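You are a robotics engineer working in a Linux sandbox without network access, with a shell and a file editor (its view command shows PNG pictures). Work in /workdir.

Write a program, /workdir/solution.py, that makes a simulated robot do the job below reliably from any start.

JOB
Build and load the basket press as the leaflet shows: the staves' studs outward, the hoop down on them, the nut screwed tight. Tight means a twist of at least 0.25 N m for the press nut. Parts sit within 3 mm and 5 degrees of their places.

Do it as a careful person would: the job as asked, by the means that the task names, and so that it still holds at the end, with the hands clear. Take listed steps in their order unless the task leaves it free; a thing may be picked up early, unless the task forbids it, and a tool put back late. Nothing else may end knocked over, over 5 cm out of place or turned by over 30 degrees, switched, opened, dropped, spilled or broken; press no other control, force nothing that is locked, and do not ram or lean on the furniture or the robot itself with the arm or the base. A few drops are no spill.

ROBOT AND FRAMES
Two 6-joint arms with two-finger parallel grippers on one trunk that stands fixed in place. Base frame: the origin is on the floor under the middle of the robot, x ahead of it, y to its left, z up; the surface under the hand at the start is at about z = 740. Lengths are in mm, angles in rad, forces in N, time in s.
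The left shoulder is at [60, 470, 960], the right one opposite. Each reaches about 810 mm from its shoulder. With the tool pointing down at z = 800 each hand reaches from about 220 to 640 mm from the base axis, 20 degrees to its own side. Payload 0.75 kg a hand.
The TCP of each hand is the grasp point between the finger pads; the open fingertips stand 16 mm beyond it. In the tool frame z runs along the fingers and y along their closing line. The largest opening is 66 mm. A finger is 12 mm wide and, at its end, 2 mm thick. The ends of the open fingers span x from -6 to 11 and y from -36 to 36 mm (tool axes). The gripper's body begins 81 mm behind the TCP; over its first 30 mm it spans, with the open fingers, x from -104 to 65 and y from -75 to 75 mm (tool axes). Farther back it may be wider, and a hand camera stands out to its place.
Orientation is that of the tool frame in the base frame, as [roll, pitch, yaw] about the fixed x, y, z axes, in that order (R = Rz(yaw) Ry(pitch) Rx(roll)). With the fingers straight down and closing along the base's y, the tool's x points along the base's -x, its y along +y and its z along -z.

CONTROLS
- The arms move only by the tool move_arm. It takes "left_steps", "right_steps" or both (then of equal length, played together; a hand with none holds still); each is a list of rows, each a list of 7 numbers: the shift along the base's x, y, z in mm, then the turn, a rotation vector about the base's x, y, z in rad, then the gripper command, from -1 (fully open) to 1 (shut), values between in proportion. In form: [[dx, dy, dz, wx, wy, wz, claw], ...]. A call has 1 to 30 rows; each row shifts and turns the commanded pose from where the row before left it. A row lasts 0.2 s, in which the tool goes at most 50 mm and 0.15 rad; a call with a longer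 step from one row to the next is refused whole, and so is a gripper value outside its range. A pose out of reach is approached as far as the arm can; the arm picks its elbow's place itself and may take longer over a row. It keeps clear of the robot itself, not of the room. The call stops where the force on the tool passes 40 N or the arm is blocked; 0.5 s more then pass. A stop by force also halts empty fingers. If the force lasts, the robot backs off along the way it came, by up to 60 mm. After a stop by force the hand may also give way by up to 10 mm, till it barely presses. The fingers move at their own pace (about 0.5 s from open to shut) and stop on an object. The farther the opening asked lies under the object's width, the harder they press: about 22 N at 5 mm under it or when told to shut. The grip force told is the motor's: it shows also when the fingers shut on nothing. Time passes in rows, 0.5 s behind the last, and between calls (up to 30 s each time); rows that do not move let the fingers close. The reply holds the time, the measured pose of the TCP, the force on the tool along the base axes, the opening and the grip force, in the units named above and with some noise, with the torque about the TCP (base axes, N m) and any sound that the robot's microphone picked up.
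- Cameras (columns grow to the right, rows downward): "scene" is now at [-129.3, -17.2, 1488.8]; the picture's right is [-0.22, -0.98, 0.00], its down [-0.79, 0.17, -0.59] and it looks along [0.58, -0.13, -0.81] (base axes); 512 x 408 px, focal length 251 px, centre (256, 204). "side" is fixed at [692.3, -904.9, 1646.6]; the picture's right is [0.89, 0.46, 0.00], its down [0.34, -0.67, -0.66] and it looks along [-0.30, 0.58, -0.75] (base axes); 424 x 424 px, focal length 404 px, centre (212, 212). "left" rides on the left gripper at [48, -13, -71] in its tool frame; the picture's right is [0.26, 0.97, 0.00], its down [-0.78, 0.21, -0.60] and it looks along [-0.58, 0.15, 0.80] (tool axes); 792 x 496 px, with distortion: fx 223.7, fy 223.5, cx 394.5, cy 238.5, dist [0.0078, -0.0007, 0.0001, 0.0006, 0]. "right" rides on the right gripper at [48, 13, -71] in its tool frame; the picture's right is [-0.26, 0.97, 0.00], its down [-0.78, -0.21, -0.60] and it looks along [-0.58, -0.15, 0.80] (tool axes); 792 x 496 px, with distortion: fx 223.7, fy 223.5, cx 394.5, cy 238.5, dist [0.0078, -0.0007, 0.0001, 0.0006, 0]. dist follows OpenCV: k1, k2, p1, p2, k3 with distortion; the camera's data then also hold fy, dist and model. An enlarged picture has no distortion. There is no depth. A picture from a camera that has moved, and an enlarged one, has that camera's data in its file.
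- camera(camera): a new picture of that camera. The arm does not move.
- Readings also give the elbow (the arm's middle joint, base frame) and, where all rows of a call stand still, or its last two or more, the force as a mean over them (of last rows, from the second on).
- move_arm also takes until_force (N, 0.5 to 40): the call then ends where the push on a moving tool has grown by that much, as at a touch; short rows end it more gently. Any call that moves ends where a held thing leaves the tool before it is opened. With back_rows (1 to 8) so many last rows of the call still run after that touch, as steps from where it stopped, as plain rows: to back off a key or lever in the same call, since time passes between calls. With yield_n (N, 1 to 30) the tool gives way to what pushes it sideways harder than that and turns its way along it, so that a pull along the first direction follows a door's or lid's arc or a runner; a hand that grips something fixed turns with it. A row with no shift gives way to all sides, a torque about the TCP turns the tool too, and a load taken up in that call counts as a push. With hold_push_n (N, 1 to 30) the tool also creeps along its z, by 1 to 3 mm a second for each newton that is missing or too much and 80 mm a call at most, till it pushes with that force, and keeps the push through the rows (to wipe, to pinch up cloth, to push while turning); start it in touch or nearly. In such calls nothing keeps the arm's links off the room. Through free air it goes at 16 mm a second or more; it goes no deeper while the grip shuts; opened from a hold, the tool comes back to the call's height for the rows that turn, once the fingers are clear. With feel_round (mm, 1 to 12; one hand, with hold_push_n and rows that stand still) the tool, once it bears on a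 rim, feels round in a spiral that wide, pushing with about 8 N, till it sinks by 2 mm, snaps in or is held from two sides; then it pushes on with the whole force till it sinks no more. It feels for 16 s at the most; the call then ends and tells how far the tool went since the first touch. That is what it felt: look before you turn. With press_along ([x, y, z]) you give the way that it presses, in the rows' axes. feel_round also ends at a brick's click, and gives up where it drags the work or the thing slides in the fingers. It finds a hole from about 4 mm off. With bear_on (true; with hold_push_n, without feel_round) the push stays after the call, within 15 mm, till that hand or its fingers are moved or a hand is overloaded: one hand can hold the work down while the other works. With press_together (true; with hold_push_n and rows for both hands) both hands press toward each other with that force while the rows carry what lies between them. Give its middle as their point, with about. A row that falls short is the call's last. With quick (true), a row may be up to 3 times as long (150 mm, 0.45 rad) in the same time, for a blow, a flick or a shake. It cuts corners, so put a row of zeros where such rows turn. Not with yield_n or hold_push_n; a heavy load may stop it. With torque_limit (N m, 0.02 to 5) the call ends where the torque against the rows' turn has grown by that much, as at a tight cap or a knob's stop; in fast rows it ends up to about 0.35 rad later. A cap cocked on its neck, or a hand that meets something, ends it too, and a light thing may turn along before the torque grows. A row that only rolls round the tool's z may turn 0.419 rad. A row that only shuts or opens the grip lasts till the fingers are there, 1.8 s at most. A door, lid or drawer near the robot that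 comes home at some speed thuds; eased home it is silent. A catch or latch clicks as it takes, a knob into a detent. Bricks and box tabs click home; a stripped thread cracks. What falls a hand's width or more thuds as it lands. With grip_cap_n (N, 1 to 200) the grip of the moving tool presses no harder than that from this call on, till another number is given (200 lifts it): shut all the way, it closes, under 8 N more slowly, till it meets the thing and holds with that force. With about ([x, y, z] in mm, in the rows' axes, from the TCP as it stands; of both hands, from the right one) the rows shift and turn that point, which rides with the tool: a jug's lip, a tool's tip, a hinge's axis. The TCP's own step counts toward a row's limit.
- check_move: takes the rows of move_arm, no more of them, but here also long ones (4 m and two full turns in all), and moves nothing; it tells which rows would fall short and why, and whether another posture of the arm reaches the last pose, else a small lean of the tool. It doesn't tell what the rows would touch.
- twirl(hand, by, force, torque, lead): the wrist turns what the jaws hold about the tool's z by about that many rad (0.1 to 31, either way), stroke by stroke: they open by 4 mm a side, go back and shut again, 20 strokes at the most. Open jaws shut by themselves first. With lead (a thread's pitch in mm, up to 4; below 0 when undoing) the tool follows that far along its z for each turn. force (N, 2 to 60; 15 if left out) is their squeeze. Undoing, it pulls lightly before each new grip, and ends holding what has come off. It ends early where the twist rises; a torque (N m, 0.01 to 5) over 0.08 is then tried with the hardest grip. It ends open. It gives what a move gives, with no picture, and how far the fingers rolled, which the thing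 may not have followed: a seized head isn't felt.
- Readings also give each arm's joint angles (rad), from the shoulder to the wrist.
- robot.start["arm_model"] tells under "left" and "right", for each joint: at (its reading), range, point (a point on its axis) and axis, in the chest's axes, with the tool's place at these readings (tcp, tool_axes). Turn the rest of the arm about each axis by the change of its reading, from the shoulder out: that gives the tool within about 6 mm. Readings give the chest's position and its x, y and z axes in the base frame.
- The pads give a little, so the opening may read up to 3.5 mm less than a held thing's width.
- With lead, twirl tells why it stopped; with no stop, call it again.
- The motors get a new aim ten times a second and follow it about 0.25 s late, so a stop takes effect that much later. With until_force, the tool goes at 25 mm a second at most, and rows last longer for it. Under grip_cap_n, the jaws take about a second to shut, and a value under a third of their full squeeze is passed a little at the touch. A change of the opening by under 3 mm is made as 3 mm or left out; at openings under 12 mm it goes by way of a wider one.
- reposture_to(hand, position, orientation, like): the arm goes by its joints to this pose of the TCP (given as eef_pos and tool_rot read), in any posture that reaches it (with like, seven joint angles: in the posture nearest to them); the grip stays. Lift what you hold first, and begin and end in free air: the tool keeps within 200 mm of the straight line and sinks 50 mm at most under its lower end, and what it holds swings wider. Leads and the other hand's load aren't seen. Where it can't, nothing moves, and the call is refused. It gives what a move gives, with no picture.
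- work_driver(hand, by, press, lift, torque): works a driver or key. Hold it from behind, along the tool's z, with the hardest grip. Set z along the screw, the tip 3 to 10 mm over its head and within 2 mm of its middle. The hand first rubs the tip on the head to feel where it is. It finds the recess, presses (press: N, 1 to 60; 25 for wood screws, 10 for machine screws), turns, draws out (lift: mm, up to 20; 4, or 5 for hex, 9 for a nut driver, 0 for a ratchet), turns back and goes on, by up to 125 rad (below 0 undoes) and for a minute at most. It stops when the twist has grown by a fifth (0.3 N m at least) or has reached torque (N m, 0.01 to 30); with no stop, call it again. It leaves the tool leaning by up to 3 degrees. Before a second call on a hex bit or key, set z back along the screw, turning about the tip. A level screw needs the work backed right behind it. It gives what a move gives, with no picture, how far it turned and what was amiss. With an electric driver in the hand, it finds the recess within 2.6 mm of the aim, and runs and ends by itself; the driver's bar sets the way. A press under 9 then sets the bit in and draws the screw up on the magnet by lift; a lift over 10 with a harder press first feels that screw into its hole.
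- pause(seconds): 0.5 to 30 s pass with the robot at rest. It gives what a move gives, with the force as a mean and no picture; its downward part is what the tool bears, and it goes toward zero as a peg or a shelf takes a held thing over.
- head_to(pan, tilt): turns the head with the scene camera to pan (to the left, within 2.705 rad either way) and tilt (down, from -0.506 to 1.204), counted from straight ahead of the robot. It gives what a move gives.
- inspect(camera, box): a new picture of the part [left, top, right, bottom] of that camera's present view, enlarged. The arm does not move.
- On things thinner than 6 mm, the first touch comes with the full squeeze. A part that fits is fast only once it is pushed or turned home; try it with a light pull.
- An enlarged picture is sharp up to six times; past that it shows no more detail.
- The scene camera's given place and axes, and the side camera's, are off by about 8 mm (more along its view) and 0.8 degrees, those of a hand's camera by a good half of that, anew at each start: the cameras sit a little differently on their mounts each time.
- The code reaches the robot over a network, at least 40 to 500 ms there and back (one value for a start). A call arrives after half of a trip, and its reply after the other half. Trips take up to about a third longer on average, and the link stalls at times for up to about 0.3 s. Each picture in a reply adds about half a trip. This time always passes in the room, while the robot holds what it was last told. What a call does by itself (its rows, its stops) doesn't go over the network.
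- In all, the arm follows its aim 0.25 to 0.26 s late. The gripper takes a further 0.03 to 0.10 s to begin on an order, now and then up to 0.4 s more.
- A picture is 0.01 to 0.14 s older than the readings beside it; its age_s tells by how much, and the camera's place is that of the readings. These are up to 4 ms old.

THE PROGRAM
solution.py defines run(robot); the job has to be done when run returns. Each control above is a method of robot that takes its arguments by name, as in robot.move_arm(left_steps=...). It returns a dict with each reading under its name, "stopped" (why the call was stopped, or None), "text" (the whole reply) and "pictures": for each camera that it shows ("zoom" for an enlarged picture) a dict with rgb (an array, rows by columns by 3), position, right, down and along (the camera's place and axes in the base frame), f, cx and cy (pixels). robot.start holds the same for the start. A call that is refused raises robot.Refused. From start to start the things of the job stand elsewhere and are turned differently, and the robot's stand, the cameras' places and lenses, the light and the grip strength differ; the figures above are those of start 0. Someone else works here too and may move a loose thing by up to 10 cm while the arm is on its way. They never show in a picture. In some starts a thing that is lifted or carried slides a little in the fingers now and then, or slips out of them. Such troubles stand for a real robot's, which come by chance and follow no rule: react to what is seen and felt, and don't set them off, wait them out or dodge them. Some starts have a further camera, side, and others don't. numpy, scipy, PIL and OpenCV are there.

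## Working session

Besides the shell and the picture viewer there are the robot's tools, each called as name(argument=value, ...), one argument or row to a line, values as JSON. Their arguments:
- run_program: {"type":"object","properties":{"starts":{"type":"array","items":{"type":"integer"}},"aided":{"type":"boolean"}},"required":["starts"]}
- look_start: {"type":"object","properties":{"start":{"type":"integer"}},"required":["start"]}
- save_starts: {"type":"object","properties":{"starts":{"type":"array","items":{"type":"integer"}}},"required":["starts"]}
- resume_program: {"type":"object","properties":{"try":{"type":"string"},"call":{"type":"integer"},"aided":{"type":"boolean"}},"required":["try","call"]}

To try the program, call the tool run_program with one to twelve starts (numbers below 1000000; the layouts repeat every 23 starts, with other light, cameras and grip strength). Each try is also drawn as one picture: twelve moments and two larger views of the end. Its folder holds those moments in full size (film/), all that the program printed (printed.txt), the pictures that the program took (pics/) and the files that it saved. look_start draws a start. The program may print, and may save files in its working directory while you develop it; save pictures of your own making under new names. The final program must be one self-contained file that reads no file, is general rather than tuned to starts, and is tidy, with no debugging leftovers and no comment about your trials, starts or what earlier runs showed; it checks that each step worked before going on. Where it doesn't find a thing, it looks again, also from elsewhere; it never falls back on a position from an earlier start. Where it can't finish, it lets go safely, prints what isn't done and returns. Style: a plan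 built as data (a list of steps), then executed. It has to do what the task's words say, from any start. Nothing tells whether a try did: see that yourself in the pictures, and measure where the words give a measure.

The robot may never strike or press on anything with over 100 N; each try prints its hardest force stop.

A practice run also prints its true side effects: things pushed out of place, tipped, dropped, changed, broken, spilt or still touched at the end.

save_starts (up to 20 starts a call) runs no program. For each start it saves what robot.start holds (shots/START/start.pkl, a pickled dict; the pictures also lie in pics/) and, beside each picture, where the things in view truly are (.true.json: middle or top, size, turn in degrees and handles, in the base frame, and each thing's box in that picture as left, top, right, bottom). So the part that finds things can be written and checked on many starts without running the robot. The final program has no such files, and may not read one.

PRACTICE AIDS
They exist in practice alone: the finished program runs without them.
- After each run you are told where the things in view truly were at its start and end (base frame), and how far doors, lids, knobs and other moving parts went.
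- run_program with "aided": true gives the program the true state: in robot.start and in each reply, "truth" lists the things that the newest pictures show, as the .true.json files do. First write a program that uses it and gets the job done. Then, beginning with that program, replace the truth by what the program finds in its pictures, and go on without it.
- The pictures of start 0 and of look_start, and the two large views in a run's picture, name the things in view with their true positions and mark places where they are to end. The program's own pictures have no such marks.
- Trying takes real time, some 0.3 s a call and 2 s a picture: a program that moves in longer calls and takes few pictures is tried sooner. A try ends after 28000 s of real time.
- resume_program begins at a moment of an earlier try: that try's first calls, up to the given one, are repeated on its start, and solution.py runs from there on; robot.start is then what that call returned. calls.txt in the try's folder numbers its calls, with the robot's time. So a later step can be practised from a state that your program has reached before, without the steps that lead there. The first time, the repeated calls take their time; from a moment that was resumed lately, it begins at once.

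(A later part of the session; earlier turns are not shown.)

```bash
cd /workdir; cat src/7_plan.py src/8_survey.py
```

```text
# ---------------------------------------------------------------- keeping clear, and choosing grasps

Load = namedtuple("Load", "thing grasp held origin")  # held: its pose in the tool frame; origin: the tool's, at first
Move = namedtuple("Move", "cost thing arm grasp swivel goal")
RELAY = 1.3                                        # the cost of setting a part down on its way
SWIVELS = np.array([0, -1, 1, -2, 2, -3, 3]) / 4.5  # how askew the fingers may close on a part
IN_HAND = np.array([2.5, 1, 2.5, 0.02, 0.05, 0.03])  # how a part may shift and turn between the pads
LET_GO = 4.5                                       # how far each finger opens to let go


def apart(shape, a, b):
    """How far the farthest corner of a shape moves from one pose to another."""
    return length(carry(a, shape.corners) - carry(b, shape.corners)).max()


def gaps(middles, radii, obstacles, most=40.0, floor=BENCH):
    """For rows of balls, the least gap to any obstacle (bulk, pose) and to the bench."""
    least = np.minimum(most, (middles[..., 2] - radii).min(1) - floor)
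    low, high = (middles - radii[:, None]).min(1), (middles + radii[:, None]).max(1)
    for bulk, where in obstacles:
        corners = carry(where, bulk.corners)
        rows = np.flatnonzero(((low < corners.max(0) + most) & (high > corners.min(0) - most)).all(1))
        if len(rows):
            local = carry(inv(where), middles[rows])
            boxed = np.maximum(bulk.low - local, local - bulk.high).max(2)
            row, ball = np.nonzero(boxed - radii < least[rows, None])
            np.minimum.at(least, rows[row], bulk.distance(local[row, ball]) - radii[ball])
    return least


def clearance(arm, q, opening, obstacles, load=None):
    """How far the hand, forearm and load keep from everything, for rows of readings."""
    middles, radii = arm.balls(q, opening)
    if load:
        points = load.thing.shape.points[::2]
        middles = np.concatenate([middles, carry(arm.tool(q) @ load.held, points)], 1)
        radii = np.r_[radii, np.zeros(len(points))]
    return gaps(middles, radii, obstacles)


def route(arm, goal, opening, obstacles):
    """Readings to pass through on the way to a goal, well above the bench and clear of everything; or None."""
    ends, probes = np.array([arm.q, goal]), [(0, 0, 110), (0, 0, 0), (0, 70, -90)]
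    tips = carry(arm.tool(ends), probes)
    room = np.minimum(clearance(arm, ends, opening, obstacles, arm.load), 25)

    @lru_cache(maxsize=None)
    def free(a, b, widening):
        q = np.linspace(a, b, int(np.abs(np.subtract(b, a)).max() / 0.02) + 2)
        away = length(carry(arm.tool(q), probes)[:, None] - tips).max(2)
        need = np.minimum(10 + 125 * widening, (room - 2 + widening * away).min(1))
        low = np.minimum(BENCH + 135, (tips[:, 1, 2] - 5 + 0.8 * np.maximum(away - 25, 0)).min(1))
        return (arm.tool(q)[:, 2, 3] > low).all() and all(
            (clearance(arm, q[k::3], opening, obstacles, arm.load) > need[k::3]).all() for k in range(min(3, len(q))))

    def detours(q, widening):
        """Straight ways out from one end, as lists of readings."""
        tool = arm.tool(q)
        inward = unit((arm.shoulder - tool)[:3, 3] * (1, 1, 0))
        steps = [inward * back + (0, 0, up) for up in (45, 90, 140, 200, 260) for back in (0, 30, 70, 120, 200)]
        found = arm.solve(pose(at=steps + [-tool[:3, 2] * back for back in (50, 100)]) @ tool)
        return [()] + [(tuple(p),) for p in found[within_reach(found) > -0.03] if free(tuple(q), tuple(p), widening)]

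    def effort(stops):
        return length(np.diff(stops, axis=0) * (1, 1.5, 1, 0.4, 0.4, 0.1)).sum() + 0.05 * len(stops)

    for widening in (0.12, 0.05, 0.0):
        for middle in ((), (tuple(arm.solve(arm.home)),)):
            ways = [(tuple(arm.q), *a, *middle, *b, tuple(goal))
                    for a, b in product(detours(arm.q, widening), detours(goal, widening))]
            for stops in sorted(ways, key=effort):
                if all(free(a, b, widening) for a, b in zip(stops, stops[1:])):
                    return np.array(stops[1:])
    return None


def backed(tool, mm=48):
    return tool @ shift(z=-mm)


def raised(arm, tool):
    """A tool pose as far over the given one as the arm reaches, up to a hand's width."""
    tools = shift(z=np.array([110, 90, 70, 50, 35, 25])) @ tool
    return tools[np.argmax(np.r_[within_reach(arm.solve(tools[:-1])) > -0.03, True])]


def strain(arm, tools):
    """A cost of tool poses from reach and lean alone; infinite if they cannot be used."""
    q, lifted, back = (arm.solve(t) for t in (tools, shift(z=25) @ tools, backed(tools)))
    spare = np.minimum(np.minimum(within_reach(q), within_reach(lifted)), within_reach(back))
    lean = np.arccos(np.clip(-tools[..., 2, 2], -1, 1))
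    cost = 0.6 * lean ** 2 + 4 * np.maximum(0.2 - spare, 0)
    return np.where((spare > 0) & (lean < 1.4) & (np.abs(back - q).max(-1) < 0.9), cost, np.inf)


def crowding(arm, tool, opening, obstacles, least):
    """A cost of how near the open hand comes to other things as it closes in on this pose."""
    middles, radii = arm.balls(arm.solve(backed(tool, np.array([0, 12, 28, 48]))), opening)
    if (middles[..., 2] - 1.25 * radii).min() < BENCH + min(0.5, 2 * least):
        return np.inf
    gap = gaps(middles, radii, obstacles, 12.0, floor=0).min()
    return 0.08 * (12 - gap) if gap > least else np.inf


@lru_cache(maxsize=None)
def awkwardness(arm, kind):
    """A cost for each grasp of a kind of part: its own, and how unsure the hand camera leaves the part's pose."""
    costs, shape, blank = [], SHAPES[kind], np.zeros((*arm.size[::-1] // 4, 3))
    for grasp in KINDS[kind].grasps:
        view = View(blank, arm.f / 4, arm.centre / 4, grasp.pose @ arm.lens(), fingers(grasp.pose, grasp.width, 3))
        pads = grasp.pose @ shift(*PAD)
        points, _, normals = sight(view, shape, SAME, most=9999)
        lever = levers(view, pads, points, normals) * IN_HAND
        values, axes = np.linalg.eigh(lever.T @ lever + np.eye(6))
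        doubts = [apart(shape, SAME, pads @ twist(step) @ inv(pads)) for step in (axes / np.sqrt(values)).T * IN_HAND]
        costs.append(grasp.cost + 0.5 * max(length(doubts) - 1.2, 0))
    return np.array(costs)


def swivelled(tool, angle):
    """A tool pose turned about the upright through its pads."""
    pads = pose(at=(tool @ shift(*PAD))[..., :3, 3])
    return pads @ turn("z", angle) @ inv(pads) @ tool


def spread_for(grasp, swivel):
    """The opening with which the fingers close in on a grasp."""
    return min(WIDEST, grasp.width / np.cos(swivel) + 16 * abs(np.tan(swivel)) + 2 * grasp.gap)


def taking(arm, thing, obstacles, bound):
    """For each grasp, the cost of taking a thing by it, and by how much the hand has to swivel the thing."""
    grasps = KINDS[thing.kind].grasps
    tools = swivelled(thing.where @ np.array([grasp.pose for grasp in grasps])[:, None], SWIVELS)
    costs = strain(arm, tools) + awkwardness(arm, thing.kind)[:, None] + 4 * np.sqrt(np.abs(SWIVELS))
    costs[[k for kind, k in arm.tried if kind == thing.kind]] += 1.5
    least, swivels = np.full(len(grasps), float(bound)), np.zeros(len(grasps))
    for k, j in np.ndindex(costs.shape):
        if costs[k, j] < least[k]:
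            cost = costs[k, j] + crowding(arm, tools[k, j], spread_for(grasps[k], SWIVELS[j]), obstacles, 2)
            if cost < least[k]:
                least[k], swivels[k] = cost, SWIVELS[j]
    return np.where(least < bound, least, np.inf), swivels


def putting(arm, kind, goals, costs, obstacles, before):
    """For each grasp, the cost of putting a part at the best of the goals, and that goal's number."""
    grasps = KINDS[kind].grasps
    least, chosen = np.full(len(grasps), np.inf), np.zeros(len(grasps), int)
    in_press = carry(goals, [SHAPES[kind].middle])[:, 0, 2] > BENCH + RING
    for k in np.argsort(before):
        if before[k] + costs.min() < least.min() + 1.5:
            totals = strain(arm, goals @ grasps[k].pose) + costs + before[k] + grasps[k].seating * in_press
            for j in np.argsort(totals)[:12]:
                if totals[j] < least[k]:
                    cost = totals[j] + crowding(arm, goals[j] @ grasps[k].pose, grasps[k].width + 2 * LET_GO, obstacles, 0)
                    if cost < least[k]:
                        least[k], chosen[k] = cost, j
    return least, chosen


def best_move(arm, thing, goals, costs, obstacles, bound):
    """The cheapest way under a bound for an arm to take a thing to one of the goals, or None."""
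    before, swivels = taking(arm, thing, obstacles, bound - costs.min())
    totals, chosen = putting(arm, thing.kind, goals, costs, obstacles, before)
    k = np.argmin(totals)
    return Move(totals[k], thing, arm, k, swivels[k], goals[chosen[k]]) if totals[k] < bound else None


def resting_places(arm, kind, rest, goals, costs, obstacles, bench):
    """Free places on the bench for a part, with the cost of taking it from there to one of the goals."""
    shape, grasps = SHAPES[kind], KINDS[kind].grasps
    onward = putting(arm, kind, goals, costs, obstacles, awkwardness(arm, kind)
                     + np.array([0 if (rest @ grasp.pose)[2, 2] < -0.3 else np.inf for grasp in grasps]))[0]
    good = np.argsort(onward)[:8]
    if np.isinf(onward.min()):
        return np.zeros((0, 4, 4)), np.zeros(0)
    spots = prism(np.mgrid[200:700:20, -600:400:20].reshape(2, -1).T, BENCH)
    spots = spots[(bench.distance(spots) < -12) & (gaps(spots[:, None], np.zeros(1), obstacles, 25.0, floor=0) > 20)]
    places = (pose(at=spots)[:, None] @ turn("z", np.arange(12) * PI / 6) @ rest).reshape(-1, 4, 4)
    totals = (strain(arm, places[:, None] @ np.array([grasps[k].pose for k in good])) + onward[good]).min(1)
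    places, totals = places[np.isfinite(totals)], totals[np.isfinite(totals)]
    points = shape.points[::len(shape.points) // 40]
    room = gaps(carry(places, points), np.zeros(len(points)), obstacles, 50.0, floor=0)
    return places[room > 14], (totals + RELAY + 0.025 * (50 - room))[room > 14]


def viewpoints(arm, target, taken, count):
    """Readings, unlike each other and those taken before, at which the hand camera looks down at a target."""
    rng, chosen = np.random.default_rng(2), []
    spin, lean, roll, distance = rng.uniform((-PI, 0, -PI, 260), (PI, 0.8, PI, 430), (3000, 4)).T
    tools = turn("z", spin) @ turn("y", lean) @ turn("z", roll) @ DOWN
    lens = tools @ arm.lens()
    gaze = lens[:, :3, :3] @ unit(np.array([0, -0.62, 1]))
    tools[:, :3, 3] = target - gaze * distance[:, None] - lens[:, :3, 3]
    q, hand = arm.solve(tools), carry(tools, np.vstack([PALM.corners, (0, 0, 16), (65, 0, -70)]))
    q = q[(within_reach(q) > 0.1) & (gaze[:, 2] < -0.6) & (hand[..., 1] * arm.side > -330).all(1)
          & ((hand[..., 2] > BENCH + SPINDLE + 50) & (hand[..., 0] > 130) & (hand[..., 0] < 600)).all(1)]
    while len(q) and len(chosen) < count:
        chosen.append(q[np.argmax(length((q[:, None] - [*taken, *chosen]) * (3, 2, 2, 1.5, 1.5, 0.6)).min(1))])
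    return sorted(chosen, key=lambda stop: stop[5])


def stroke(arm, nut):
    """Tool poses that turn the nut on by up to half a turn, leaning outward no more than the reach needs."""
    hub, angles = pose(at=carry(nut, (0, 0, 16))), np.linspace(0, PI, 29)
    outward = turn("z", np.arctan2(*(hub - arm.shoulder)[1::-1, 3]))
    best = (0, [])
    for lean, flip in product(np.arange(5) * 0.07, (SAME, HALF_TURN)):
        tools = (hub @ outward @ turn("y", -lean) @ inv(hub @ outward) @ nut @ flip
                 @ turn("z", -angles) @ shift(z=-angles * PITCH / (2 * PI)) @ HUB_GRASP.pose)
        q = arm.solve(tools)
        good = np.minimum(within_reach(q), within_reach(arm.solve(backed(tools, 30)))) > 0.01
        count = np.argmin(np.r_[good & (q[:, 5] >= q[0, 5]), False])
        best = max(best, (count - 30 * lean, tools[:count]), key=lambda option: option[0])
    if len(best[1]) < 8:
        raise Trouble("the nut cannot be turned from here")
    return best[1]


# ---------------------------------------------------------------- what stands where

STOCK = [kind for kind in KINDS for _ in KINDS[kind].seats]
UNSEEN = Bulk([cuboid(170, 900, -900, 600, BENCH, BENCH + SPINDLE)])  # where things may stand before they are found
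SIGHTINGS = [("right", "press", 7), ("right", "rack", 3), ("left", "press", 4), ("left", "rack", 5)]
OUTLOOKS = [("right", 280, -480, 0, 0), ("right", 480, -360, 0.25, 0), ("right", 280, -160, 0, 0),
            ("right", 380, -140, 0, PI), ("right", 520, -200, 0.25, PI),
            ("left", 280, 250, 0, 0), ("left", 480, 160, 0.25, 0), ("left", 420, 180, 0, PI)]


def levelled(where, height):
    """A pose without its tilt, at a given height."""
    return shift(*where[:2, 3], height) @ turn("z", np.arctan2(where[1, 0], where[0, 0]))


class Survey(Rig):
    """The robot with its knowledge of the bench."""

    def __init__(self, robot):
        super().__init__(robot)
        self.things, self.scenery, self.bench = [], [], None
        self.headings = cycle((0, PI / 2, -PI / 2, 0.5))

    @property
    def press(self):
        return self.calibration.marks["press"]

    def fixtures(self):
        return [(SHAPES[name], where) for name, where in self.calibration.marks.items()] + self.scenery

    def obstacles(self, *without):
        bodies = [thing.body() for thing in self.things if thing not in without] + self.fixtures()
        return [(shape.bulk, where) for shape, where in bodies] + [(DECK, SAME)] + [(UNSEEN, SAME)] * (not self.bench)

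    def assembly(self, *without):
        """The press with the parts that are in it."""
        return [(SHAPES["press"], self.press)] + [thing.body() for thing in self.things
                                                  if thing.seat is not None and thing not in without]

    def travel(self, arm, tool, opening=None):
        """Take an arm to a pose through free air, with the other one out of its way."""
        for mover in sorted(self.arms, key=lambda a: a is arm):
            goal = mover.solve(tool if mover is arm else mover.home)
            if np.abs(goal - mover.q).max() > (0.01 if mover is arm else 0.1):
                load = [mover.load.thing] if mover.load else []
                width = opening if mover is arm and opening else mover.width
                stops = route(mover, goal, width, self.obstacles(*load))
                if stops is None:
                    raise Trouble(f"the {mover.name} arm finds no free way")
                self.sweep(mover, stops, opening if mover is arm else None)

    def park(self):
        self.travel(self.right, self.right.home)

    def find_fixtures(self):
        """Find the press and the rack with the head camera, which is turned for a second and a third look."""
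        self.park()
        for pan in (None, 0.15, -0.3):
            if pan:
                self.robot.head_to(pan=pan, tilt=0.9)
                self.scene.told = camera_pose(self.robot.camera(camera="scene")["pictures"]["scene"])
            evidence = Evidence([self.panorama()], [], -120)
            finds = [evidence.seek(name, [SAME], 6)[0] for name in ("press", "rack")]
            if min(find.score for find in finds) > 0.3:
                self.calibration.marks = {find.kind: levelled(find.where, BENCH) for find in finds}
                return
        raise Trouble("the press and the rack are not both in sight")

    def sighting(self, camera, mark, spread):
        """Add a look at the press or the rack to the calibration; gives the view in that thing's frame, or None."""
        shape, where = SHAPES[mark], self.calibration.marks[mark]
        view = self.look(camera, carry(where, shape.corners), 1.6 * spread)
        fit = hunt(view, [(shape, where)], where, (spread,) * 3 + (spread / 300,) * 3)
        if fit.share < 0.4 or fit.count < 100:
            return None
        self.calibration.add(camera, camera.told, view, mark, fit)
        self.calibration.adjust()
        return View(view.rgb, view.f, view.centre, inv(fit.motion @ where) @ view.camera)

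    def calibrate(self):
        """Learn where the cameras and hands truly are, from many sides of the press and the rack."""
        for mark in self.calibration.marks:
            self.sighting(self.scene, mark, 8)
        taken, views = {arm: [arm.q] for arm in self.arms}, {"press": [], "rack": []}
        for name, mark, count in SIGHTINGS:
            arm = getattr(self, name)
            target = carry(self.calibration.marks[mark], SHAPES[mark].middle * 0.7)
            for q in viewpoints(arm, target, taken[arm], count):
                self.travel(arm, arm.tool(q))
                view = self.sighting(arm, mark, 18 if len(taken[arm]) < 4 else 8)
                if view:
                    taken[arm].append(q)
                    views[mark].append(view)
        if min(len(stops) for stops in taken.values()) < 6 or np.median(np.abs(self.calibration.residual)) > 1.5:
            raise Trouble("the cameras do not agree on where the press is")
        self.calibration.marks["press"] = self.press @ facing(views["press"], Thing("press", SAME), [])

    def overviews(self, heading):
        """Wide views from high over the bench with both hand cameras, turned by a heading."""
        views = []
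        for name, x, y, lean, yaw in OUTLOOKS:
            arm = getattr(self, name)
            tool = shift(x, y, BENCH + 350) @ turn("y", -lean) @ turn("z", yaw + heading - 0.27 * arm.side) @ DOWN
            if within_reach(arm.solve(tool)) > 0:
                self.travel(arm, tool, 14)
                views.append(self.mosaic(arm, np.zeros(2), 2, 2, 1))
        return views

    def take_stock(self):
        """Find all the parts that are not in the press; while some are missing, look from other sides."""
        seated = [thing for thing in self.things if thing.seat is not None]
        wanted = list(STOCK)
        for thing in seated:
            wanted.remove(thing.kind)
        self.park()
        views = [self.panorama()]
        if not self.scenery:
            leaflet = Evidence(views, self.fixtures(), self.press[1, 3]).leaflet()
            self.scenery = [(SHAPES["leaflet"], leaflet.where)] * int(leaflet.score > 0.3)
        known = self.fixtures() + [thing.body() for thing in seated]
        hints = [(kind, self.press @ seat) for kind in wanted[:1] for seat in KINDS[kind].seats]
        for _ in range(3):
            views = views[:1] + views[1:][-8:] + self.overviews(next(self.headings))
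            loose, missing = inventory(views, known, wanted, self.press[1, 3], hints)
            if not missing:
                break
        self.things = seated + loose
        if not self.bench:
            corners = [carry(where, shape.corners) for shape, where in self.fixtures()[:2] + [t.body() for t in loose]]
            self.bench = Bulk([prism(np.vstack(corners)[:, :2], BENCH - 100, BENCH + 100)])
```

```bash
cd /workdir; cat src/1_geo.py src/2_parts.py
```

```text
"""Build and load the basket press with two arms, guided by edge models of its parts."""
from collections import namedtuple
from copy import copy
from functools import lru_cache
from itertools import cycle, product

import cv2
import numpy as np
from scipy.optimize import least_squares
from scipy.spatial import ConvexHull
from scipy.spatial.transform import Rotation

cv2.setNumThreads(1)
PI = np.pi


# ---------------------------------------------------------------- poses (4 x 4, mm and rad)

def pose(rot=np.eye(3), at=(0, 0, 0)):
    rot, at = np.asarray(rot), np.asarray(at)
    m = np.zeros(np.broadcast_shapes(rot.shape[:-2], at.shape[:-1]) + (4, 4))
    m[..., :3, :3], m[..., :3, 3], m[..., 3, 3] = rot, at, 1
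    return m


def shift(x=0.0, y=0.0, z=0.0):
    return pose(at=np.stack(np.broadcast_arrays(x, y, z), -1))


def turn(axis, angle):
    i, j = {"x": (1, 2), "y": (2, 0), "z": (0, 1)}[axis]
    m = np.zeros(np.shape(angle) + (4, 4)) + np.eye(4)
    m[..., i, i] = m[..., j, j] = np.cos(angle)
    m[..., j, i], m[..., i, j] = np.sin(angle), -np.sin(angle)
    return m


def inv(m):
    back = np.swapaxes(m[..., :3, :3], -1, -2)
    return pose(back, -(back @ m[..., :3, 3:])[..., 0])


def carry(m, points):
    moved = np.asarray(points, float) @ np.swapaxes(m[..., :3, :3], -1, -2)
    return moved + (m[:3, 3] if m.ndim == 2 else m[..., None, :3, 3])


def twist(six):
    """The pose that shifts by the first three numbers and turns by the last three."""
    six = np.array(six, float)
    return pose(Rotation.from_rotvec(six[..., 3:]).as_matrix(), six[..., :3])


def untwist(m):
    return np.concatenate([m[..., :3, 3], Rotation.from_matrix(m[..., :3, :3]).as_rotvec()], -1)


def length(v):
    return np.linalg.norm(v, axis=-1)


def unit(v):
    return v / np.maximum(length(v), 1e-9)[..., None]


# ---------------------------------------------------------------- solid models

def prism(outline, *heights):
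    return np.array([(x, y, z) for x, y in outline for z in heights], float)


def cuboid(x0, x1, y0, y1, z0, z1):
    return prism([(x0, y0), (x1, y0), (x1, y1), (x0, y1)], z0, z1)


def lathe(*profile, sides=24):
    """The convex solid through circles of the given (radius, height)."""
    a = (np.arange(sides) + 0.5) * 2 * PI / sides
    return np.vstack([prism(r * np.c_[np.cos(a), np.sin(a)], z) for r, z in profile])


def around(solid, count):
    return [carry(turn("z", 2 * PI * k / count), solid) for k in range(count)]


def ring(*profile, sides):
    """A many-sided ring with a convex section of (apothem, height) points."""
    return around([(r, s * r * np.tan(PI / sides), z) for r, z in profile for s in (-1, 1)], sides)


def wall(inner, outer, z0, z1, sides):
    return ring((inner, z0), (outer, z0), (outer, z1), (inner, z1), sides=sides)


def mirrored(solid):
    return [np.array(solid, float), np.array(solid) * (-1.0, 1, 1)]


class Bulk:
    """A union of convex solids."""

    def __init__(self, solids):
        self.solids = list(solids)
        planes = [np.unique(ConvexHull(solid).equations.round(6), axis=0) for solid in self.solids]
        self.planes = np.vstack(planes)
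        self.first = np.cumsum([0] + [len(p) for p in planes[:-1]])
        self.corners = np.vstack(self.solids)
        self.low, self.high = self.corners.min(0), self.corners.max(0)
        self.middle = (self.low + self.high) / 2
        self.radius = length(self.corners - self.middle).max()

    def distance(self, points):
        """A lower bound of each point's distance, negative inside."""
        heights = self.planes[:, :3] @ points.T + self.planes[:, 3:]
        return np.maximum.reduceat(heights, self.first).min(0) if len(points) else np.zeros(0)

    def hides(self, eye, points, grow=-0.15):
        """Which of the points this bulk, grown by some mm, hides from the eye."""
        rays = points - eye
        near = length(np.cross(rays, self.middle - eye)) < (self.radius + 5) * length(rays)
        hidden = np.zeros(len(points), bool)
        if near.any():
            height = (self.planes[:, :3] @ eye + self.planes[:, 3] - grow)[:, None]
            slope = self.planes[:, :3] @ rays[near].T + 1e-12
            cut = -height / slope
            enter = np.maximum.reduceat(np.where(slope < 0, cut, 0), self.first)
            leave = np.minimum.reduceat(np.where(slope > 0, cut, 1), self.first)
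            hidden[near] = (enter < np.minimum(leave, 1)).any(0)
        return hidden


class Shape(Bulk):
    """A bulk with points along the edges that a camera can see, and a plainer bulk to keep clear of."""

    def __init__(self, solids, step=2.0, plain=None):
        super().__init__(solids)
        self.bulk = Bulk(plain) if plain else self
        rng, rows = np.random.default_rng(0), []
        volumes = np.array([ConvexHull(solid).volume for solid in self.solids])
        self.inside = np.array([rng.dirichlet(np.full(len(self.solids[k]), 0.5)) @ self.solids[k]
                                for k in rng.choice(len(volumes), 60, p=volumes / volumes.sum())])
        for solid in self.solids:
            hull = ConvexHull(solid)
            for i, k in np.ndindex(hull.neighbors.shape):
                j = hull.neighbors[i, k]
                n1, n2 = hull.equations[[i, j], :3]
                if j > i and n1 @ n2 < 0.9999:
                    a, b = solid[np.delete(hull.simplices[i], k)]
                    count = max(1, round(length(b - a) / step))
                    rows += [(a + (b - a) * (s + 0.5) / count, unit(b - a), n1, n2) for s in range(count)]
        points, along, n1, n2 = np.array(rows).transpose(1, 0, 2)
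        filled = np.mean([self.distance(points + 0.3 * (np.cos(a) * n1 + np.sin(a) * np.cross(along, n1))) < 0
                          for a in (np.arange(72) + 0.5) * PI / 36], axis=0)
        crease = np.abs(filled - 0.5) > 0.06
        keep = (filled < 0.9) & (crease | ((filled < 0.49) & ((n1 * n2).sum(1) > 0.8)))
        self.points, self.along, self.n1, self.n2, self.crease = (a[keep] for a in (points, along, n1, n2, crease))

    def edges(self, eye):
        """The numbers of the edge points that are in sight of the eye."""
        rays = eye - self.points
        outline = (self.n1 * rays).sum(1) * (self.n2 * rays).sum(1) < 0
        index = np.flatnonzero(self.crease | outline)
        return index[~self.hides(eye, self.points[index])]


# ---------------------------------------------------------------- the things of the job

BENCH = 740.0                             # the bench top, in the base frame
FLOOR, RING, SPINDLE = 50.0, 66.0, 188.5  # the press's floor, its ring of slots, its spindle's tip
LEAFLET_LEAN = 0.4


def press_shape():
    gusset = prism([(51.6, 18.4), (62.3, 18.4), (62.3, 25.8), (51.6, 21.37)], FLOOR, RING)
    gusset = np.vstack([gusset, carry(turn("z", PI / 4), gusset * (1, -1, 1))])
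    feet = around(cuboid(80.5, 117.3, -11.9, 11.9, 0, 6.5), 3)
    return Shape(wall(48.7, 51.6, FLOOR, RING, 8) + wall(62.3, 66.8, FLOOR, RING, 8) + around(gusset, 8)
                 + ring((86.8, FLOOR), (93.2, FLOOR), (95.8, 64), (90.5, 64), sides=40)
                 + [lathe((93.48, FLOOR), (60, 38), sides=40), lathe((6.95, FLOOR), (6.95, 98.7)),
                    lathe((7.1, 98.7), (7.1, SPINDLE - 2), (5.1, SPINDLE)),
                    cuboid(-5.6, 5.6, -48.7, 48.7, FLOOR, 61.5)] + feet,
                 3, feet + [lathe((60, 0), (97, 45), (97, RING), sides=16), cuboid(-118, -90, -7, 7, 38, 56),
                            lathe((7.3, RING), (7.3, SPINDLE), sides=12)])


def rack_shape():
    xs = [-115] + [55 * k + s for k in (-1.5, -0.5, 0.5, 1.5) for s in (-19, 19)] + [115]
    bars = [cuboid(-115, 115, a, b, 0, 23.7) for a, b in ((-55, -36), (-24, 24), (36, 55))]
    posts = [cuboid(a, b, y - 6, y + 6, 0, 23.7) for a, b in zip(xs[::2], xs[1::2]) for y in (-30, 30)]
    return Shape(bars + posts, 3, [cuboid(-115, 115, -55, 55, 0, 24)])


SHAPES = {
    "press": press_shape(),
    "rack": rack_shape(),
    "leaflet": Shape([np.vstack([cuboid(0, 200, -216, 216, 0, 1), cuboid(110, 125, -216, 216, 280, 281)])], 8),
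    "parcel": Shape([np.vstack(mirrored(prism([(45.5, -18), (45.5, -7.5), (19.6, 18.4)], 0.4, 79)))]),
    "stave": Shape([np.vstack(mirrored([(17.85, y, z) for y, z in
                                        ((-4.9, 0), (4.9, 0), (4.9, 98.5), (2, 104), (-4.9, 104))])),
                    cuboid(-6.8, 6.8, 4.9, 9.8, 67.7, 73.6)]),
    "hoop": Shape(wall(63, 66.1, 0, 15.6, 8) + mirrored(cuboid(66.1, 91.8, -3, 3, 0, 15.6)), 3),
    "board": Shape(mirrored(prism([(8.4, -24.9), (50.4, -24.9), (50.4, -4.8), (20.8, 24.8), (8.4, 24.8)], 0, 11.8))
                   + [cuboid(-8.4, 8.4, -17.3, 24.8, 0, 11.8), cuboid(-6.7, 6.7, -9.4, 18, 11.8, 26.3)]),
    "block": Shape([cuboid(-12.9, 12.9, -33.8, 33.8, 0, 25.6)]),
    "nut": Shape([lathe((28.1, 0), (28.1, 3.7), sides=32), lathe((13.1, 3.7), (13.1, 24))]
                 + wall(7.1, 13, 24, 25.9, 24) + mirrored(cuboid(11.2, 29.5, -2.9, 2.9, 10.4, 30.8))),
}

# How the two log tints (red over blue, green over both) of each thing differ from the bench's.
TINTS = {"press": (-0.4, 0.5), "rack": (-0.55, 0.0), "parcel": (0.24, 0.09),
         "stave": (0.38, 0.11), "hoop": (0.3, -0.45), "board": (0.2, 0.07), "block": (0.05, -0.13), "nut": (0.5, 0.3)}

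DOWN = turn("y", PI)                      # the tool with its fingers straight down
PAD = np.array([4.0, 0.0, 9.0])           # the middle of the finger pads, in the tool frame

Grasp = namedtuple("Grasp", "pose width gap cost seating")  # seating: a further cost for work in the press
Kind = namedtuple("Kind", "grasps rests seats twins entries gate slack play leeway")


def pinches(point, heading, width, gap, leans, cost=0.0, seating=0.0):
    """Grasps with the pads at a point of a part: both ways round, leaning about the closing line."""
    return [Grasp(shift(*point) @ turn("z", heading + flip) @ DOWN @ turn("y", np.radians(lean)) @ shift(*-PAD),
                  width, gap, cost, seating) for flip in (0, PI) for lean in leans]


LEANS = range(-75, 76, 15)
SAME, HALF_TURN = np.eye(4), turn("z", PI)


def telltale(kind, count, turns):
    """The last solids of a shape, the rest of it, and turns of the part that only those solids tell apart."""
    solids = SHAPES[kind].solids
    return Shape(solids[-count:], 1.5), Bulk(solids[:-count]), np.array(turns)


TELLTALES = {"stave": telltale("stave", 1, [end @ side for end in (SAME, shift(z=104) @ DOWN) for side in (SAME, HALF_TURN)]),
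             "press": telltale("press", 4, turn("z", np.arange(8) * PI / 4)),
             "hoop": telltale("hoop", 2, turn("z", np.arange(4) * PI / 4)),
             "nut": telltale("nut", 2, turn("z", np.arange(18) * PI / 18))}

HUB_GRASP = pinches((0, 0, 16), 0, 26, 7, [0])[0]
PITCH, NUT_HOME, TIGHT = 2.0, FLOOR + 118, 0.45   # the thread's pitch, the blocks' top, the twist aimed at (N m)

# grasps: in the part's frame. rests: how it can lie on the bench. seats: its places in the press's frame.
# twins: turns that make no difference there. entries: where it may hover before it goes in, from its seat.
# gate: the height over its seat at which it gets narrow. slack: how well it has to be centred there.
# play: how far off it may seem when it is down. leeway: how far off it may be once it is let go.
KINDS = {
    "parcel": Kind(
        grasps=[g for x in (-15, 0, 15) for g in pinches((x, 0, 71), 0, 36.4, 5, LEANS, 0.3 * (x != 0))
                + pinches((x, 0, 76), 0, 36.4, 4, LEANS, 1.2)],
        rests=[SAME], seats=[turn("z", side * PI / 2) @ shift(0, 27.5, FLOOR) for side in (1, -1)],
        twins=[SAME], entries=[(0, 16, 34), (0, 6, 100)], gate=16, slack=1.0, play=1.4, leeway=1.8),
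    "stave": Kind(
        grasps=pinches((0, 0, 92), 0, 10, 7, LEANS) + pinches((0, 0, 91), PI / 2, 36, 5, LEANS, 2.5, 4)
        + [g for x in (-10, 10) for g in pinches((x, 0, 94), 0, 10, 7, (-68, -52, 52, 68), 0.6)]
        + [g for y, z in product((-5, 5), (30, 55, 85))
           for g in pinches((0, y, z), PI / 2, 36, 5, range(-150, 151, 12), 3, 5)],
        rests=[SAME, shift(0, 52, 4.9) @ turn("x", PI / 2), shift(0, -52, 4.9) @ turn("x", 0.072 - PI / 2)],
        seats=[turn("z", k * PI / 4) @ shift(0, 57, FLOOR) for k in range(8)],
        twins=[SAME], entries=[(0, 18, 36), (0, 0, 40), (0, 0, 120)], gate=16, slack=0.7, play=3.5, leeway=2.4),
    "hoop": Kind(
        grasps=[g for x in (-77, 77) for g in pinches((x, 0, 9.5), 0, 6, 6, LEANS)]
        + [g for a in np.arange(8) * PI / 4 if abs(np.cos(a)) < 0.9
           for g in pinches((64.5 * np.cos(a), 64.5 * np.sin(a), 9.5), a + PI / 2, 3, 6, LEANS, 1.0)],
        rests=[SAME], seats=[turn("z", PI / 2) @ shift(z=FLOOR + 73.8)],
        twins=[SAME, HALF_TURN], entries=[(0, 0, 52), (0, 0, 80)], gate=29, slack=1.2, play=4.5, leeway=2.2),
    "board": Kind(
        grasps=[g for y in (-1.5, 5) for g in pinches((0, y, 21), PI / 2, 13.4, 6, LEANS, 0.7 * (y > 0))],
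        rests=[SAME], seats=[turn("z", side * PI / 2) @ shift(0, 25.5, FLOOR + 80) for side in (1, -1)],
        twins=[SAME], entries=[(0, 14, 42), (0, 0, 75)], gate=24, slack=0.8, play=3.0, leeway=2.2),
    "block": Kind(
        grasps=[g for y in (-21, 21) for g in pinches((0, y, 24), PI / 2, 26, 4, LEANS, 0.2)]
        + pinches((0, 0, 16), PI / 2, 26, 6, LEANS),
        rests=[SAME], seats=[shift(-side, side * 21.3, FLOOR + 92) @ turn("z", PI / 2) for side in (1, -1)],
        twins=[SAME, HALF_TURN], entries=[(12, 0, 32), (-12, 0, 32), (0, 0, 62)], gate=14.5, slack=0.9, play=1.4,
        leeway=1.6),
    "nut": Kind(
        grasps=[g for a in (-0.45, 0, 0.45) for g in pinches((0, 0, 16), a, 26, 6, LEANS, 2 * abs(a))]
        + [g for x in (-22, 22) for g in pinches((x, 0, 23), 0, 6, 6, LEANS, 2.0)],
        rests=[SAME], seats=[shift(z=SPINDLE - 9)],
        twins=[turn("z", k * PI / 6) for k in range(12)], entries=[(0, 0, 28)], gate=9, slack=0.7, play=2.0, leeway=2.2),
}
```

```bash
cd /workdir; cat src/3_views.py src/4_find.py
```

```text
# ---------------------------------------------------------------- pictures, and models fitted to their edges

Fit = namedtuple("Fit", "motion share count covariance")


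class View:
    """A picture with its pinhole camera; colours are kept as log brightness and two log tints."""

    def __init__(self, rgb, f, centre, camera, screens=()):
        self.rgb, self.f, self.centre, self.camera = rgb, f, np.array(centre, float), camera
        self.screens = list(screens)
        r, g, b = np.log(rgb.astype(np.float32) + 14).transpose(2, 0, 1)
        self.colour = np.dstack([(r + g + b) / 3, r - b, 2 * g - r - b])
        self.size = np.array(rgb.shape[1::-1])

    def reduced(self, times):
        rgb = cv2.resize(self.rgb, None, fx=1 / times, fy=1 / times, interpolation=cv2.INTER_AREA)
        return View(rgb, self.f / times, (self.centre + 0.5) / times - 0.5, self.camera, self.screens)

    def pixels(self, points):
        """The pixels of points that are given in the camera's frame."""
        return self.f * points[..., :2] / np.maximum(points[..., 2:], 1) + self.centre

    def project(self, points):
        return self.pixels(carry(inv(self.camera), points))

    def shows(self, pixels, margin=3):
        return ((pixels > margin) & (pixels < self.size - 1 - margin)).all(-1)

    def rays(self, pixels):
        flat = (np.asarray(pixels) - self.centre) / self.f
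        return np.concatenate([flat, np.ones_like(flat[..., :1])], -1) @ self.camera[:3, :3].T

    def ground(self, pixels, height):
        """Where the pixels' rays meet a level plane."""
        rays, eye = self.rays(pixels), self.camera[:3, 3]
        return eye + rays * (height - eye[2]) / np.minimum(rays[..., 2:], -1e-3)

    def clear(self, points, screens=()):
        """Which of the points (base frame) no screen hides; a screen is (bulk, pose, margin)."""
        seen = np.ones(len(points), bool)
        for bulk, where, grow in [*self.screens, *screens]:
            local = inv(where)
            seen[seen] = ~bulk.hides(carry(local, self.camera[:3, 3]), carry(local, points[seen]), grow)
        return seen


def sample(image, pixels):
    pixels = np.asarray(pixels, np.float32)
    return cv2.remap(image, pixels[..., 0], pixels[..., 1], cv2.INTER_LINEAR, borderMode=cv2.BORDER_REPLICATE)


def sight(view, shape, where, screens=(), most=300):
    """Edge points of a shape that a view shows: base frame, pixels, and normals in the picture."""
    index = shape.edges(carry(inv(where), view.camera[:3, 3]))
    local = inv(view.camera) @ where
    points = carry(local, shape.points[index])
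    index = index[view.shows(view.pixels(points)) & (points[:, 2] > 10)]
    index = index[view.clear(carry(where, shape.points[index]), screens)]
    points = carry(local, shape.points[index])
    pixels = view.pixels(points)
    along = view.pixels(points + 0.1 * shape.along[index] @ local[:3, :3].T) - pixels
    weight = np.minimum(1, length(along) * points[:, 2] / (0.06 * view.f))
    keep = np.random.default_rng(0).random(len(index)) < weight * most / max(weight.sum(), 1)
    return carry(where, shape.points[index[keep]]), pixels[keep], unit(along[keep])[:, ::-1] * (1, -1)


def crossings(view, pixels, normals, span):
    """The edges that cross each normal: their offsets (px) and strengths (0 to 1), strongest first."""
    steps = np.arange(-span - 4, span + 5)[None, :, None]
    along = normals[:, None, ::-1] * (1, -1)
    lines = pixels[:, None] + steps * normals[:, None]
    left, middle, right = (sum(sample(view.colour, lines + (side + k) * along) for k in (-1, 0, 1)) / 3
                           for side in (-3, 0, 3))
    kernel = np.array([[-0.1, -0.45, -0.75, 0, 0.75, 0.45, 0.1]], np.float32) / 1.3
    across = length(cv2.filter2D((left + middle + right) / 3, -1, kernel))
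    askew = length(cv2.blur(left - right, (3, 1)))
    a, b, c = across[:, 3:-5], across[:, 4:-4], across[:, 5:-3]
    clean = np.maximum(b - 0.6 * askew[:, 4:-4], 0)
    strength = np.where((b > a) & (b >= c), clean ** 2 / (clean ** 2 + 0.09 ** 2), 0)
    offset = np.arange(-span, span + 1) + np.clip(0.5 * (c - a) / np.maximum(2 * b - a - c, 1e-6), -0.5, 0.5)
    best = np.argsort(-strength, axis=1)[:, :2 + span // 3]
    return np.take_along_axis(offset, best, 1), np.take_along_axis(strength, best, 1)


def levers(view, frame, points, normals):
    """How far points (base frame) move along their picture normals for a small twist of the frame."""
    p = carry(inv(view.camera), points)
    pull = np.c_[normals, -(normals * p[:, :2]).sum(1) / p[:, 2]] * view.f / p[:, 2:]
    pull = pull @ view.camera[:3, :3].T @ frame[:3, :3]
    return np.c_[pull, np.cross(carry(inv(frame), points), pull)]


def consensus(lever, offset, strength, mean, starts, width):
    """The change of unknowns (each of spread 1 about its mean) that lays most points on edges."""
    rng = np.random.default_rng(1)
    values, axes = np.linalg.eigh(lever.T @ lever / len(lever))
    size = np.minimum(1.0, 1.2 * width / np.sqrt(np.maximum(values, 1e-9)))
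    z = (rng.normal(size=(starts, len(mean))) * size * rng.uniform(0.3, 1, (starts, 1))) @ axes.T
    z[0] = 0
    trust = min(1.0, 80 / len(lever))
    for sigma in np.geomspace(width, 1.0, 7):
        miss = offset - (z @ lever.T)[..., None]
        weight = strength * np.exp(-0.5 * (miss / sigma) ** 2)
        weight *= trust / sigma ** 2 / (0.25 + weight.sum(2, keepdims=True))
        normal = (lever.T * weight.sum(2)[:, None]) @ lever + np.eye(len(mean))
        z = np.linalg.solve(normal, ((weight * offset).sum(2) @ lever + mean)[..., None])[..., 0]
    miss = offset - (z @ lever.T)[..., None]
    hits = (strength * np.exp(-0.5 * (miss / 1.3) ** 2)).max(2)
    best = np.argmax(hits.sum(1) * trust - 0.25 * ((z - mean) ** 2).sum(1))
    return z[best], hits[best].mean(), np.linalg.inv(normal[best])


def outlines(view, bodies, screens=()):
    """What sight gives, for several bodies (shape, pose) that may hide each other."""
    parts = [sight(view, shape, where, [(s, w, 0.0) for j, (s, w) in enumerate(bodies) if j != k] + list(screens),
                   400 if shape is SHAPES["press"] else 250) for k, (shape, where) in enumerate(bodies)]
    return [np.concatenate(column) for column in zip(*parts)]


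def align(views, bodies, frame, spread, screens=(), spans=(10, 4), starts=60, start=np.eye(4)):
    """Move bodies as one, about a frame and within a spread, till their edges lie on those of the views."""
    spread = np.array(spread, float)
    total = untwist(inv(frame) @ start @ frame)
    for span in spans:
        motion = frame @ twist(total) @ inv(frame)
        found = []
        for view in views:
            points, pixels, normals = outlines(view, [(s, motion @ w) for s, w in bodies], screens)
            if len(points) >= 12:
                found.append((levers(view, motion @ frame, points, normals), *crossings(view, pixels, normals, span)))
        if not found:
            return Fit(motion, 0.0, 0, np.diag(spread ** 2))
        lever, offset, strength = (np.concatenate(column) for column in zip(*found))
        step, share, covariance = consensus(lever * spread, offset, strength, -total / spread, starts, span / 3)
        total = untwist(twist(total) @ twist(step * spread))
        starts = max(6, starts // 4)
    return Fit(frame @ twist(total) @ inv(frame), share, len(lever), covariance * np.outer(spread, spread))


def edge_maps(view, blur):
    """For eight directions, how clearly an edge crosses each pixel."""
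    smooth = cv2.GaussianBlur(view.colour, (0, 0), 0.8)
    gx, gy = (cv2.Sobel(smooth, -1, *d, scale=0.25) for d in ((1, 0), (0, 1)))
    xx, xy, yy = (cv2.GaussianBlur((a * b).sum(2), (0, 0), 0.8) for a, b in ((gx, gx), (gx, gy), (gy, gy)))
    power = np.hypot(xx - yy, 2 * xy) + 1e-9
    level = power / (power + 0.08 ** 2)
    maps = []
    for a in np.arange(8) * PI / 4:
        agree = ((xx - yy) * np.float32(np.cos(a)) + 2 * xy * np.float32(np.sin(a))) / power
        crest = level * np.maximum(agree, 0) ** 2
        maps.append(cv2.GaussianBlur(crest - 0.7 * cv2.blur(crest, (15, 15)), (0, 0), blur))
    return np.array(maps)


def direction(normals):
    return np.round(np.arctan2(normals[..., 1], normals[..., 0]) * 8 / PI).astype(int) % 8


def hunt(view, bodies, frame, spread, screens=(), tries=4):
    """Like align, for bodies that may lie far from where they are expected in the picture."""
    ray = carry(inv(view.camera), frame[:3, 3])
    small = view.reduced(max(1, round(view.f / ray[2] / 1.3)))
    _, pixels, normals = outlines(small, bodies, screens)
    if len(pixels) < 12:
        return Fit(np.eye(4), 0.0, 0, np.diag(np.square(spread)))
    reach = int(min(120, 3 * max(spread[:3]) * small.f / ray[2] + 4))
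    maps = np.pad(edge_maps(small, 1.2), ((0, 0), (reach, reach), (reach, reach)))
    score = sum(maps[k, v:v + 2 * reach + 1, u:u + 2 * reach + 1]
                for (u, v), k in zip(pixels.round().astype(int), direction(normals)))
    peaks = np.argwhere(score >= cv2.dilate(score, np.ones((7, 7))))
    fits = []
    for v, u in peaks[np.argsort(-score[tuple(peaks.T)])[:tries]] - reach:
        moved = unit(ray + np.array([u, v, 0]) * ray[2] / small.f) * length(ray)
        fits.append(align([small], bodies, frame, spread, screens, (8, 4), 60,
                          shift(*view.camera[:3, :3] @ (moved - ray))))
    best = max(fits, key=lambda fit: fit.share * min(1, fit.count / len(pixels)))
    return align([view], bodies, frame, spread, screens, (8, 4), 30, best.motion)


# ---------------------------------------------------------------- finding things on the bench

CELL = 2.5                                         # the grid on which things are sought
LYING = (3, 3, 2.5, 0.005, 0.005, 0.12)            # how far from a place on the grid a thing may lie
Find = namedtuple("Find", "score kind where")


class Thing:
    def __init__(self, kind, where):
        self.kind, self.shape, self.where = kind, SHAPES[kind], where
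        self.seat, self.moves = None, 0

    def body(self):
        return self.shape, self.where

    def corners(self):
        return carry(self.where, self.shape.corners)

    def frame(self):
        return pose(at=carry(self.where, self.shape.middle))


class Evidence:
    """For each place over the bench, how well the views agree that an edge runs there."""

    def __init__(self, views, bodies, middle):
        self.sharp, self.views = views, [view.reduced(2) for view in views]
        self.maps = [np.int8(np.round(120 * edge_maps(view, 1.0))) for view in self.views]
        self.screens, self.layers = [(shape.bulk, where, 2) for shape, where in bodies], {}
        self.grid = np.dstack(np.mgrid[150:825:CELL, -615:615:CELL]).astype(np.float32) + np.float32((0, middle))
        self.coarse = self.grid[3::6, 3::6].reshape(-1, 2)
        wood = prism(np.mgrid[200:620:12, -620:320:12].reshape(2, -1).T, BENCH)
        self.wood = [np.median(np.vstack([self.tints(view, wood), (0.4, 0)]), 0) for view in self.views]

    def tints(self, view, points):
        """The tints at those of the points that a view shows."""
        pixels = view.project(points)
        return sample(view.colour, pixels[None])[0, view.shows(pixels) & view.clear(points, self.screens), 1:]

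    def fine(self, values):
        return values.reshape(len(self.grid) // 6, -1).repeat(6, 0).repeat(6, 1)

    def add_layers(self, height, bearings):
        """Work out the agreement over the grid for edges at a height, with each of some bearings."""
        points, coarse = np.dstack([self.grid, np.full_like(self.grid[..., 0], height)]), prism(self.coarse, height)
        totals, count = np.zeros((len(bearings), *self.grid.shape[:2]), np.int16), 0.7
        for view, maps in zip(self.views, self.maps):
            pixels = view.project(points).round().astype(np.int32)
            seen = view.shows(pixels, 1) & self.fine(view.clear(coarse, self.screens))
            pixels, count = seen * (pixels[..., 1] * view.size[0] + pixels[..., 0]), count + seen
            for total, along in zip(totals, bearings):
                way = view.project(coarse + along) - view.project(coarse)
                total += seen * maps.ravel()[pixels + maps[0].size * self.fine(direction(way[:, ::-1] * (1, -1)))]
        for total, along in zip(totals, bearings):
            self.layers[height, along] = np.pad(np.int8(np.round(total / count)), 100)

    def peaks(self, shape, rest, count):
        """The likeliest poses of a shape that lies on the bench in a given way."""
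        eyes = carry(inv(rest), 500 * lathe((0.7, 1), sides=8))
        seen = np.bincount(np.concatenate([shape.edges(eye) for eye in eyes]), minlength=len(shape.points))
        index = np.searchsorted(np.cumsum(seen), np.linspace(1, seen.sum(), 90))
        reach = length(carry(rest, shape.corners)[:, :2]).max()
        poses = turn("z", np.linspace(0, 2 * PI, 4 * round(max(9, reach / 5)), endpoint=False)) @ rest
        stamps = [list(map(stamp, carry(placed, shape.points[index]), shape.along[index] @ placed[:3, :3].T))
                  for placed in poses]
        wanted = {layer for row in stamps for layer, _ in row} - set(self.layers)
        for height in {height for height, _ in wanted}:
            self.add_layers(height, [along for level, along in wanted if level == height])
        rows, columns = self.grid.shape[:2]
        scores = np.zeros((len(poses), rows, columns), np.int16)
        for score, row in zip(scores, stamps):
            for layer, (i, j) in row:
                score += self.layers[layer][i:i + rows, j:j + columns]
        best = scores.max(0)
        cells = np.argwhere((best >= cv2.dilate(best, np.ones((9, 9)))) & (best > 0))
        return [shift(*self.grid[i, j], BENCH) @ poses[np.argmax(scores[:, i, j])]
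                for i, j in cells[np.argsort(-best[tuple(cells.T)])[:count]]]

    def weigh(self, kind, where):
        """Fit a thing from about its pose, and score it by its edges and its tint."""
        shape, tint = SHAPES[kind], np.array(TINTS[kind])
        fit = align(self.sharp, [(shape, where)], pose(at=carry(where, shape.middle)), LYING, self.screens, (6, 3), 20)
        where, scale = fit.motion @ where, tint * (1, 6)
        seen = np.vstack([self.tints(view, carry(where, shape.inside)) - wood for view, wood in zip(self.views, self.wood)])
        tinted = (seen @ scale > 0.4 * tint @ scale).sum() / (len(seen) + 1)
        return Find(fit.share * fit.count / (fit.count + 25) * min(1, 0.25 + tinted), kind, where)

    def seek(self, kind, rests, count):
        """Scored poses of a kind of thing, the best first."""
        finds = [self.weigh(kind, where) for rest in rests for where in self.peaks(SHAPES[kind], rest, count)]
        return sorted(finds, key=lambda find: -find.score)

    def leaflet(self):
        """The pose at which the leaflet's lower outline has most paper inside it and least outside."""
        view, sheet = self.views[0], turn("y", LEAFLET_LEAN)
        shade = np.median(view.colour[..., 0])
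        paper = np.clip((self.wood[0][0] - view.colour[..., 1]) / 0.2, 0, 1) * (view.colour[..., 0] > shade - 0.2)
        paper = cv2.GaussianBlur(paper.astype(np.float32), (0, 0), 2.5)
        inner, outer = (carry(sheet, [(0, y, gap) for y in range(-200, 201, 25)]
                              + [(0, side * (212.5 - gap), z) for side in (-1, 1) for z in range(12, 110, 12)])
                        for gap in (10, -10))
        places, best = pose(at=prism(self.grid[::2, ::2].reshape(-1, 2), BENCH)), Find(0, "leaflet", SAME)
        for yaw in np.arange(-0.6, 0.6, 0.03):
            poses = places @ turn("z", yaw)
            score = sum(sign * sample(paper, view.project(carry(poses, points)).reshape(len(self.grid) // 2, -1, 2))
                        for sign, points in ((1, inner), (-1, outer))).reshape(len(poses), -1).mean(1)
            if score.max() > best.score:
                best = Find(score.max(), "leaflet", poses[np.argmax(score)])
        return best


def stamp(point, along):
    """The layer (height, bearing) that is nearest to a point of an edge, and the point's cell in that layer."""
    level = abs(along[2]) < 0.3
    height = 4 * round(point[2] / 4) if level else 20 * round(point[2] / 20)
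    heading = np.round(np.arctan2(along[1], along[0]) * 8 / PI) % 8 * PI / 8
    bearing = (np.cos(heading), np.sin(heading), 0) if level else np.round(2.4 * along * np.sign(along[2])) + 0.0
    cell = 100 + np.round((point + along * (height - point[2]) * along[2])[:2] / CELL).astype(int)
    return (BENCH + height, tuple(bearing)), cell


def overlap(a, b):
    """Whether two bodies (shape, pose) reach well into each other."""
    return any(first.distance(carry(inv(here) @ there, points)).min() < -depth
               for (first, here), (second, there) in ((a, b), (b, a))
               for points, depth in ((second.inside, 2), (second.points, 3.5)))


def facing(views, thing, screens, doubt=0):
    """A thing's pose, turned if the views show its stud, lugs, wings or rib elsewhere by more than some doubt."""
    if thing.kind not in TELLTALES:
        return thing.where
    feature, remainder, turns = TELLTALES[thing.kind]
    poses = [where for where in thing.where @ turns if where[2, 2] * thing.where[2, 2] > -0.5]
    evidence = doubt * np.eye(len(poses))[0]
    for (k, where), view in product(enumerate(poses), views):
        _, pixels, normals = sight(view, feature, where, [(remainder, where, -0.15), *screens])
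        if len(pixels):
            offset, strength = crossings(view, pixels, normals, 3)
            evidence[k] += ((strength * np.exp(-0.5 * (offset / 1.3) ** 2)).max(1) - 0.3).sum()
    return poses[np.argmax(evidence)]


def registered(view, bodies):
    """A view with its camera moved by the little that lays known bodies on their edges."""
    fit = align([view], [body for body in bodies if body[0] is not SHAPES["leaflet"]], view.camera,
                (2, 2, 2, 0.003, 0.003, 0.003), spans=(8, 4), starts=24)
    moved = copy(view)
    moved.camera = inv(fit.motion) @ view.camera if fit.share > 0.4 else view.camera
    return moved


def inventory(views, known, wanted, middle, hints=()):
    """Things of the wanted kinds beside the known bodies: on the bench about a y, or at hints (kind, pose)."""
    found, missing = [], list(wanted)
    for least, rests in ((0.55, 1), (0.5, 9), (0.38, 9)):
        bodies = known + [(SHAPES[find.kind], find.where) for find in found]
        views = [registered(view, bodies) for view in views]
        evidence = Evidence(views, bodies, middle)
        finds = [find for kind in set(missing)
                 for find in evidence.seek(kind, KINDS[kind].rests[:rests], missing.count(kind) + 4)]
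        finds += [evidence.weigh(kind, where) for kind, where in hints if kind in missing and rests > 1]
        del evidence
        for find in sorted(finds, key=lambda find: -find.score):
            body = (SHAPES[find.kind], find.where)
            if find.score > least and find.kind in missing and not any(overlap(body, other) for other in bodies):
                found.append(find)
                bodies.append(body)
                missing.remove(find.kind)
        if not missing:
            break
    things = [Thing(find.kind, find.where) for find in found]
    views = [registered(view, bodies) for view in views]
    for thing in things:
        screens = [(*other.body(), 1.5) for other in things if other is not thing]
        screens += [(shape.bulk, where, 2) for shape, where in known]
        for _ in range(2):
            thing.where = align(views, [thing.body()], thing.frame(), LYING, screens, (4, 3), 20).motion @ thing.where
            thing.where = facing(views, thing, screens)
    return things, missing
```

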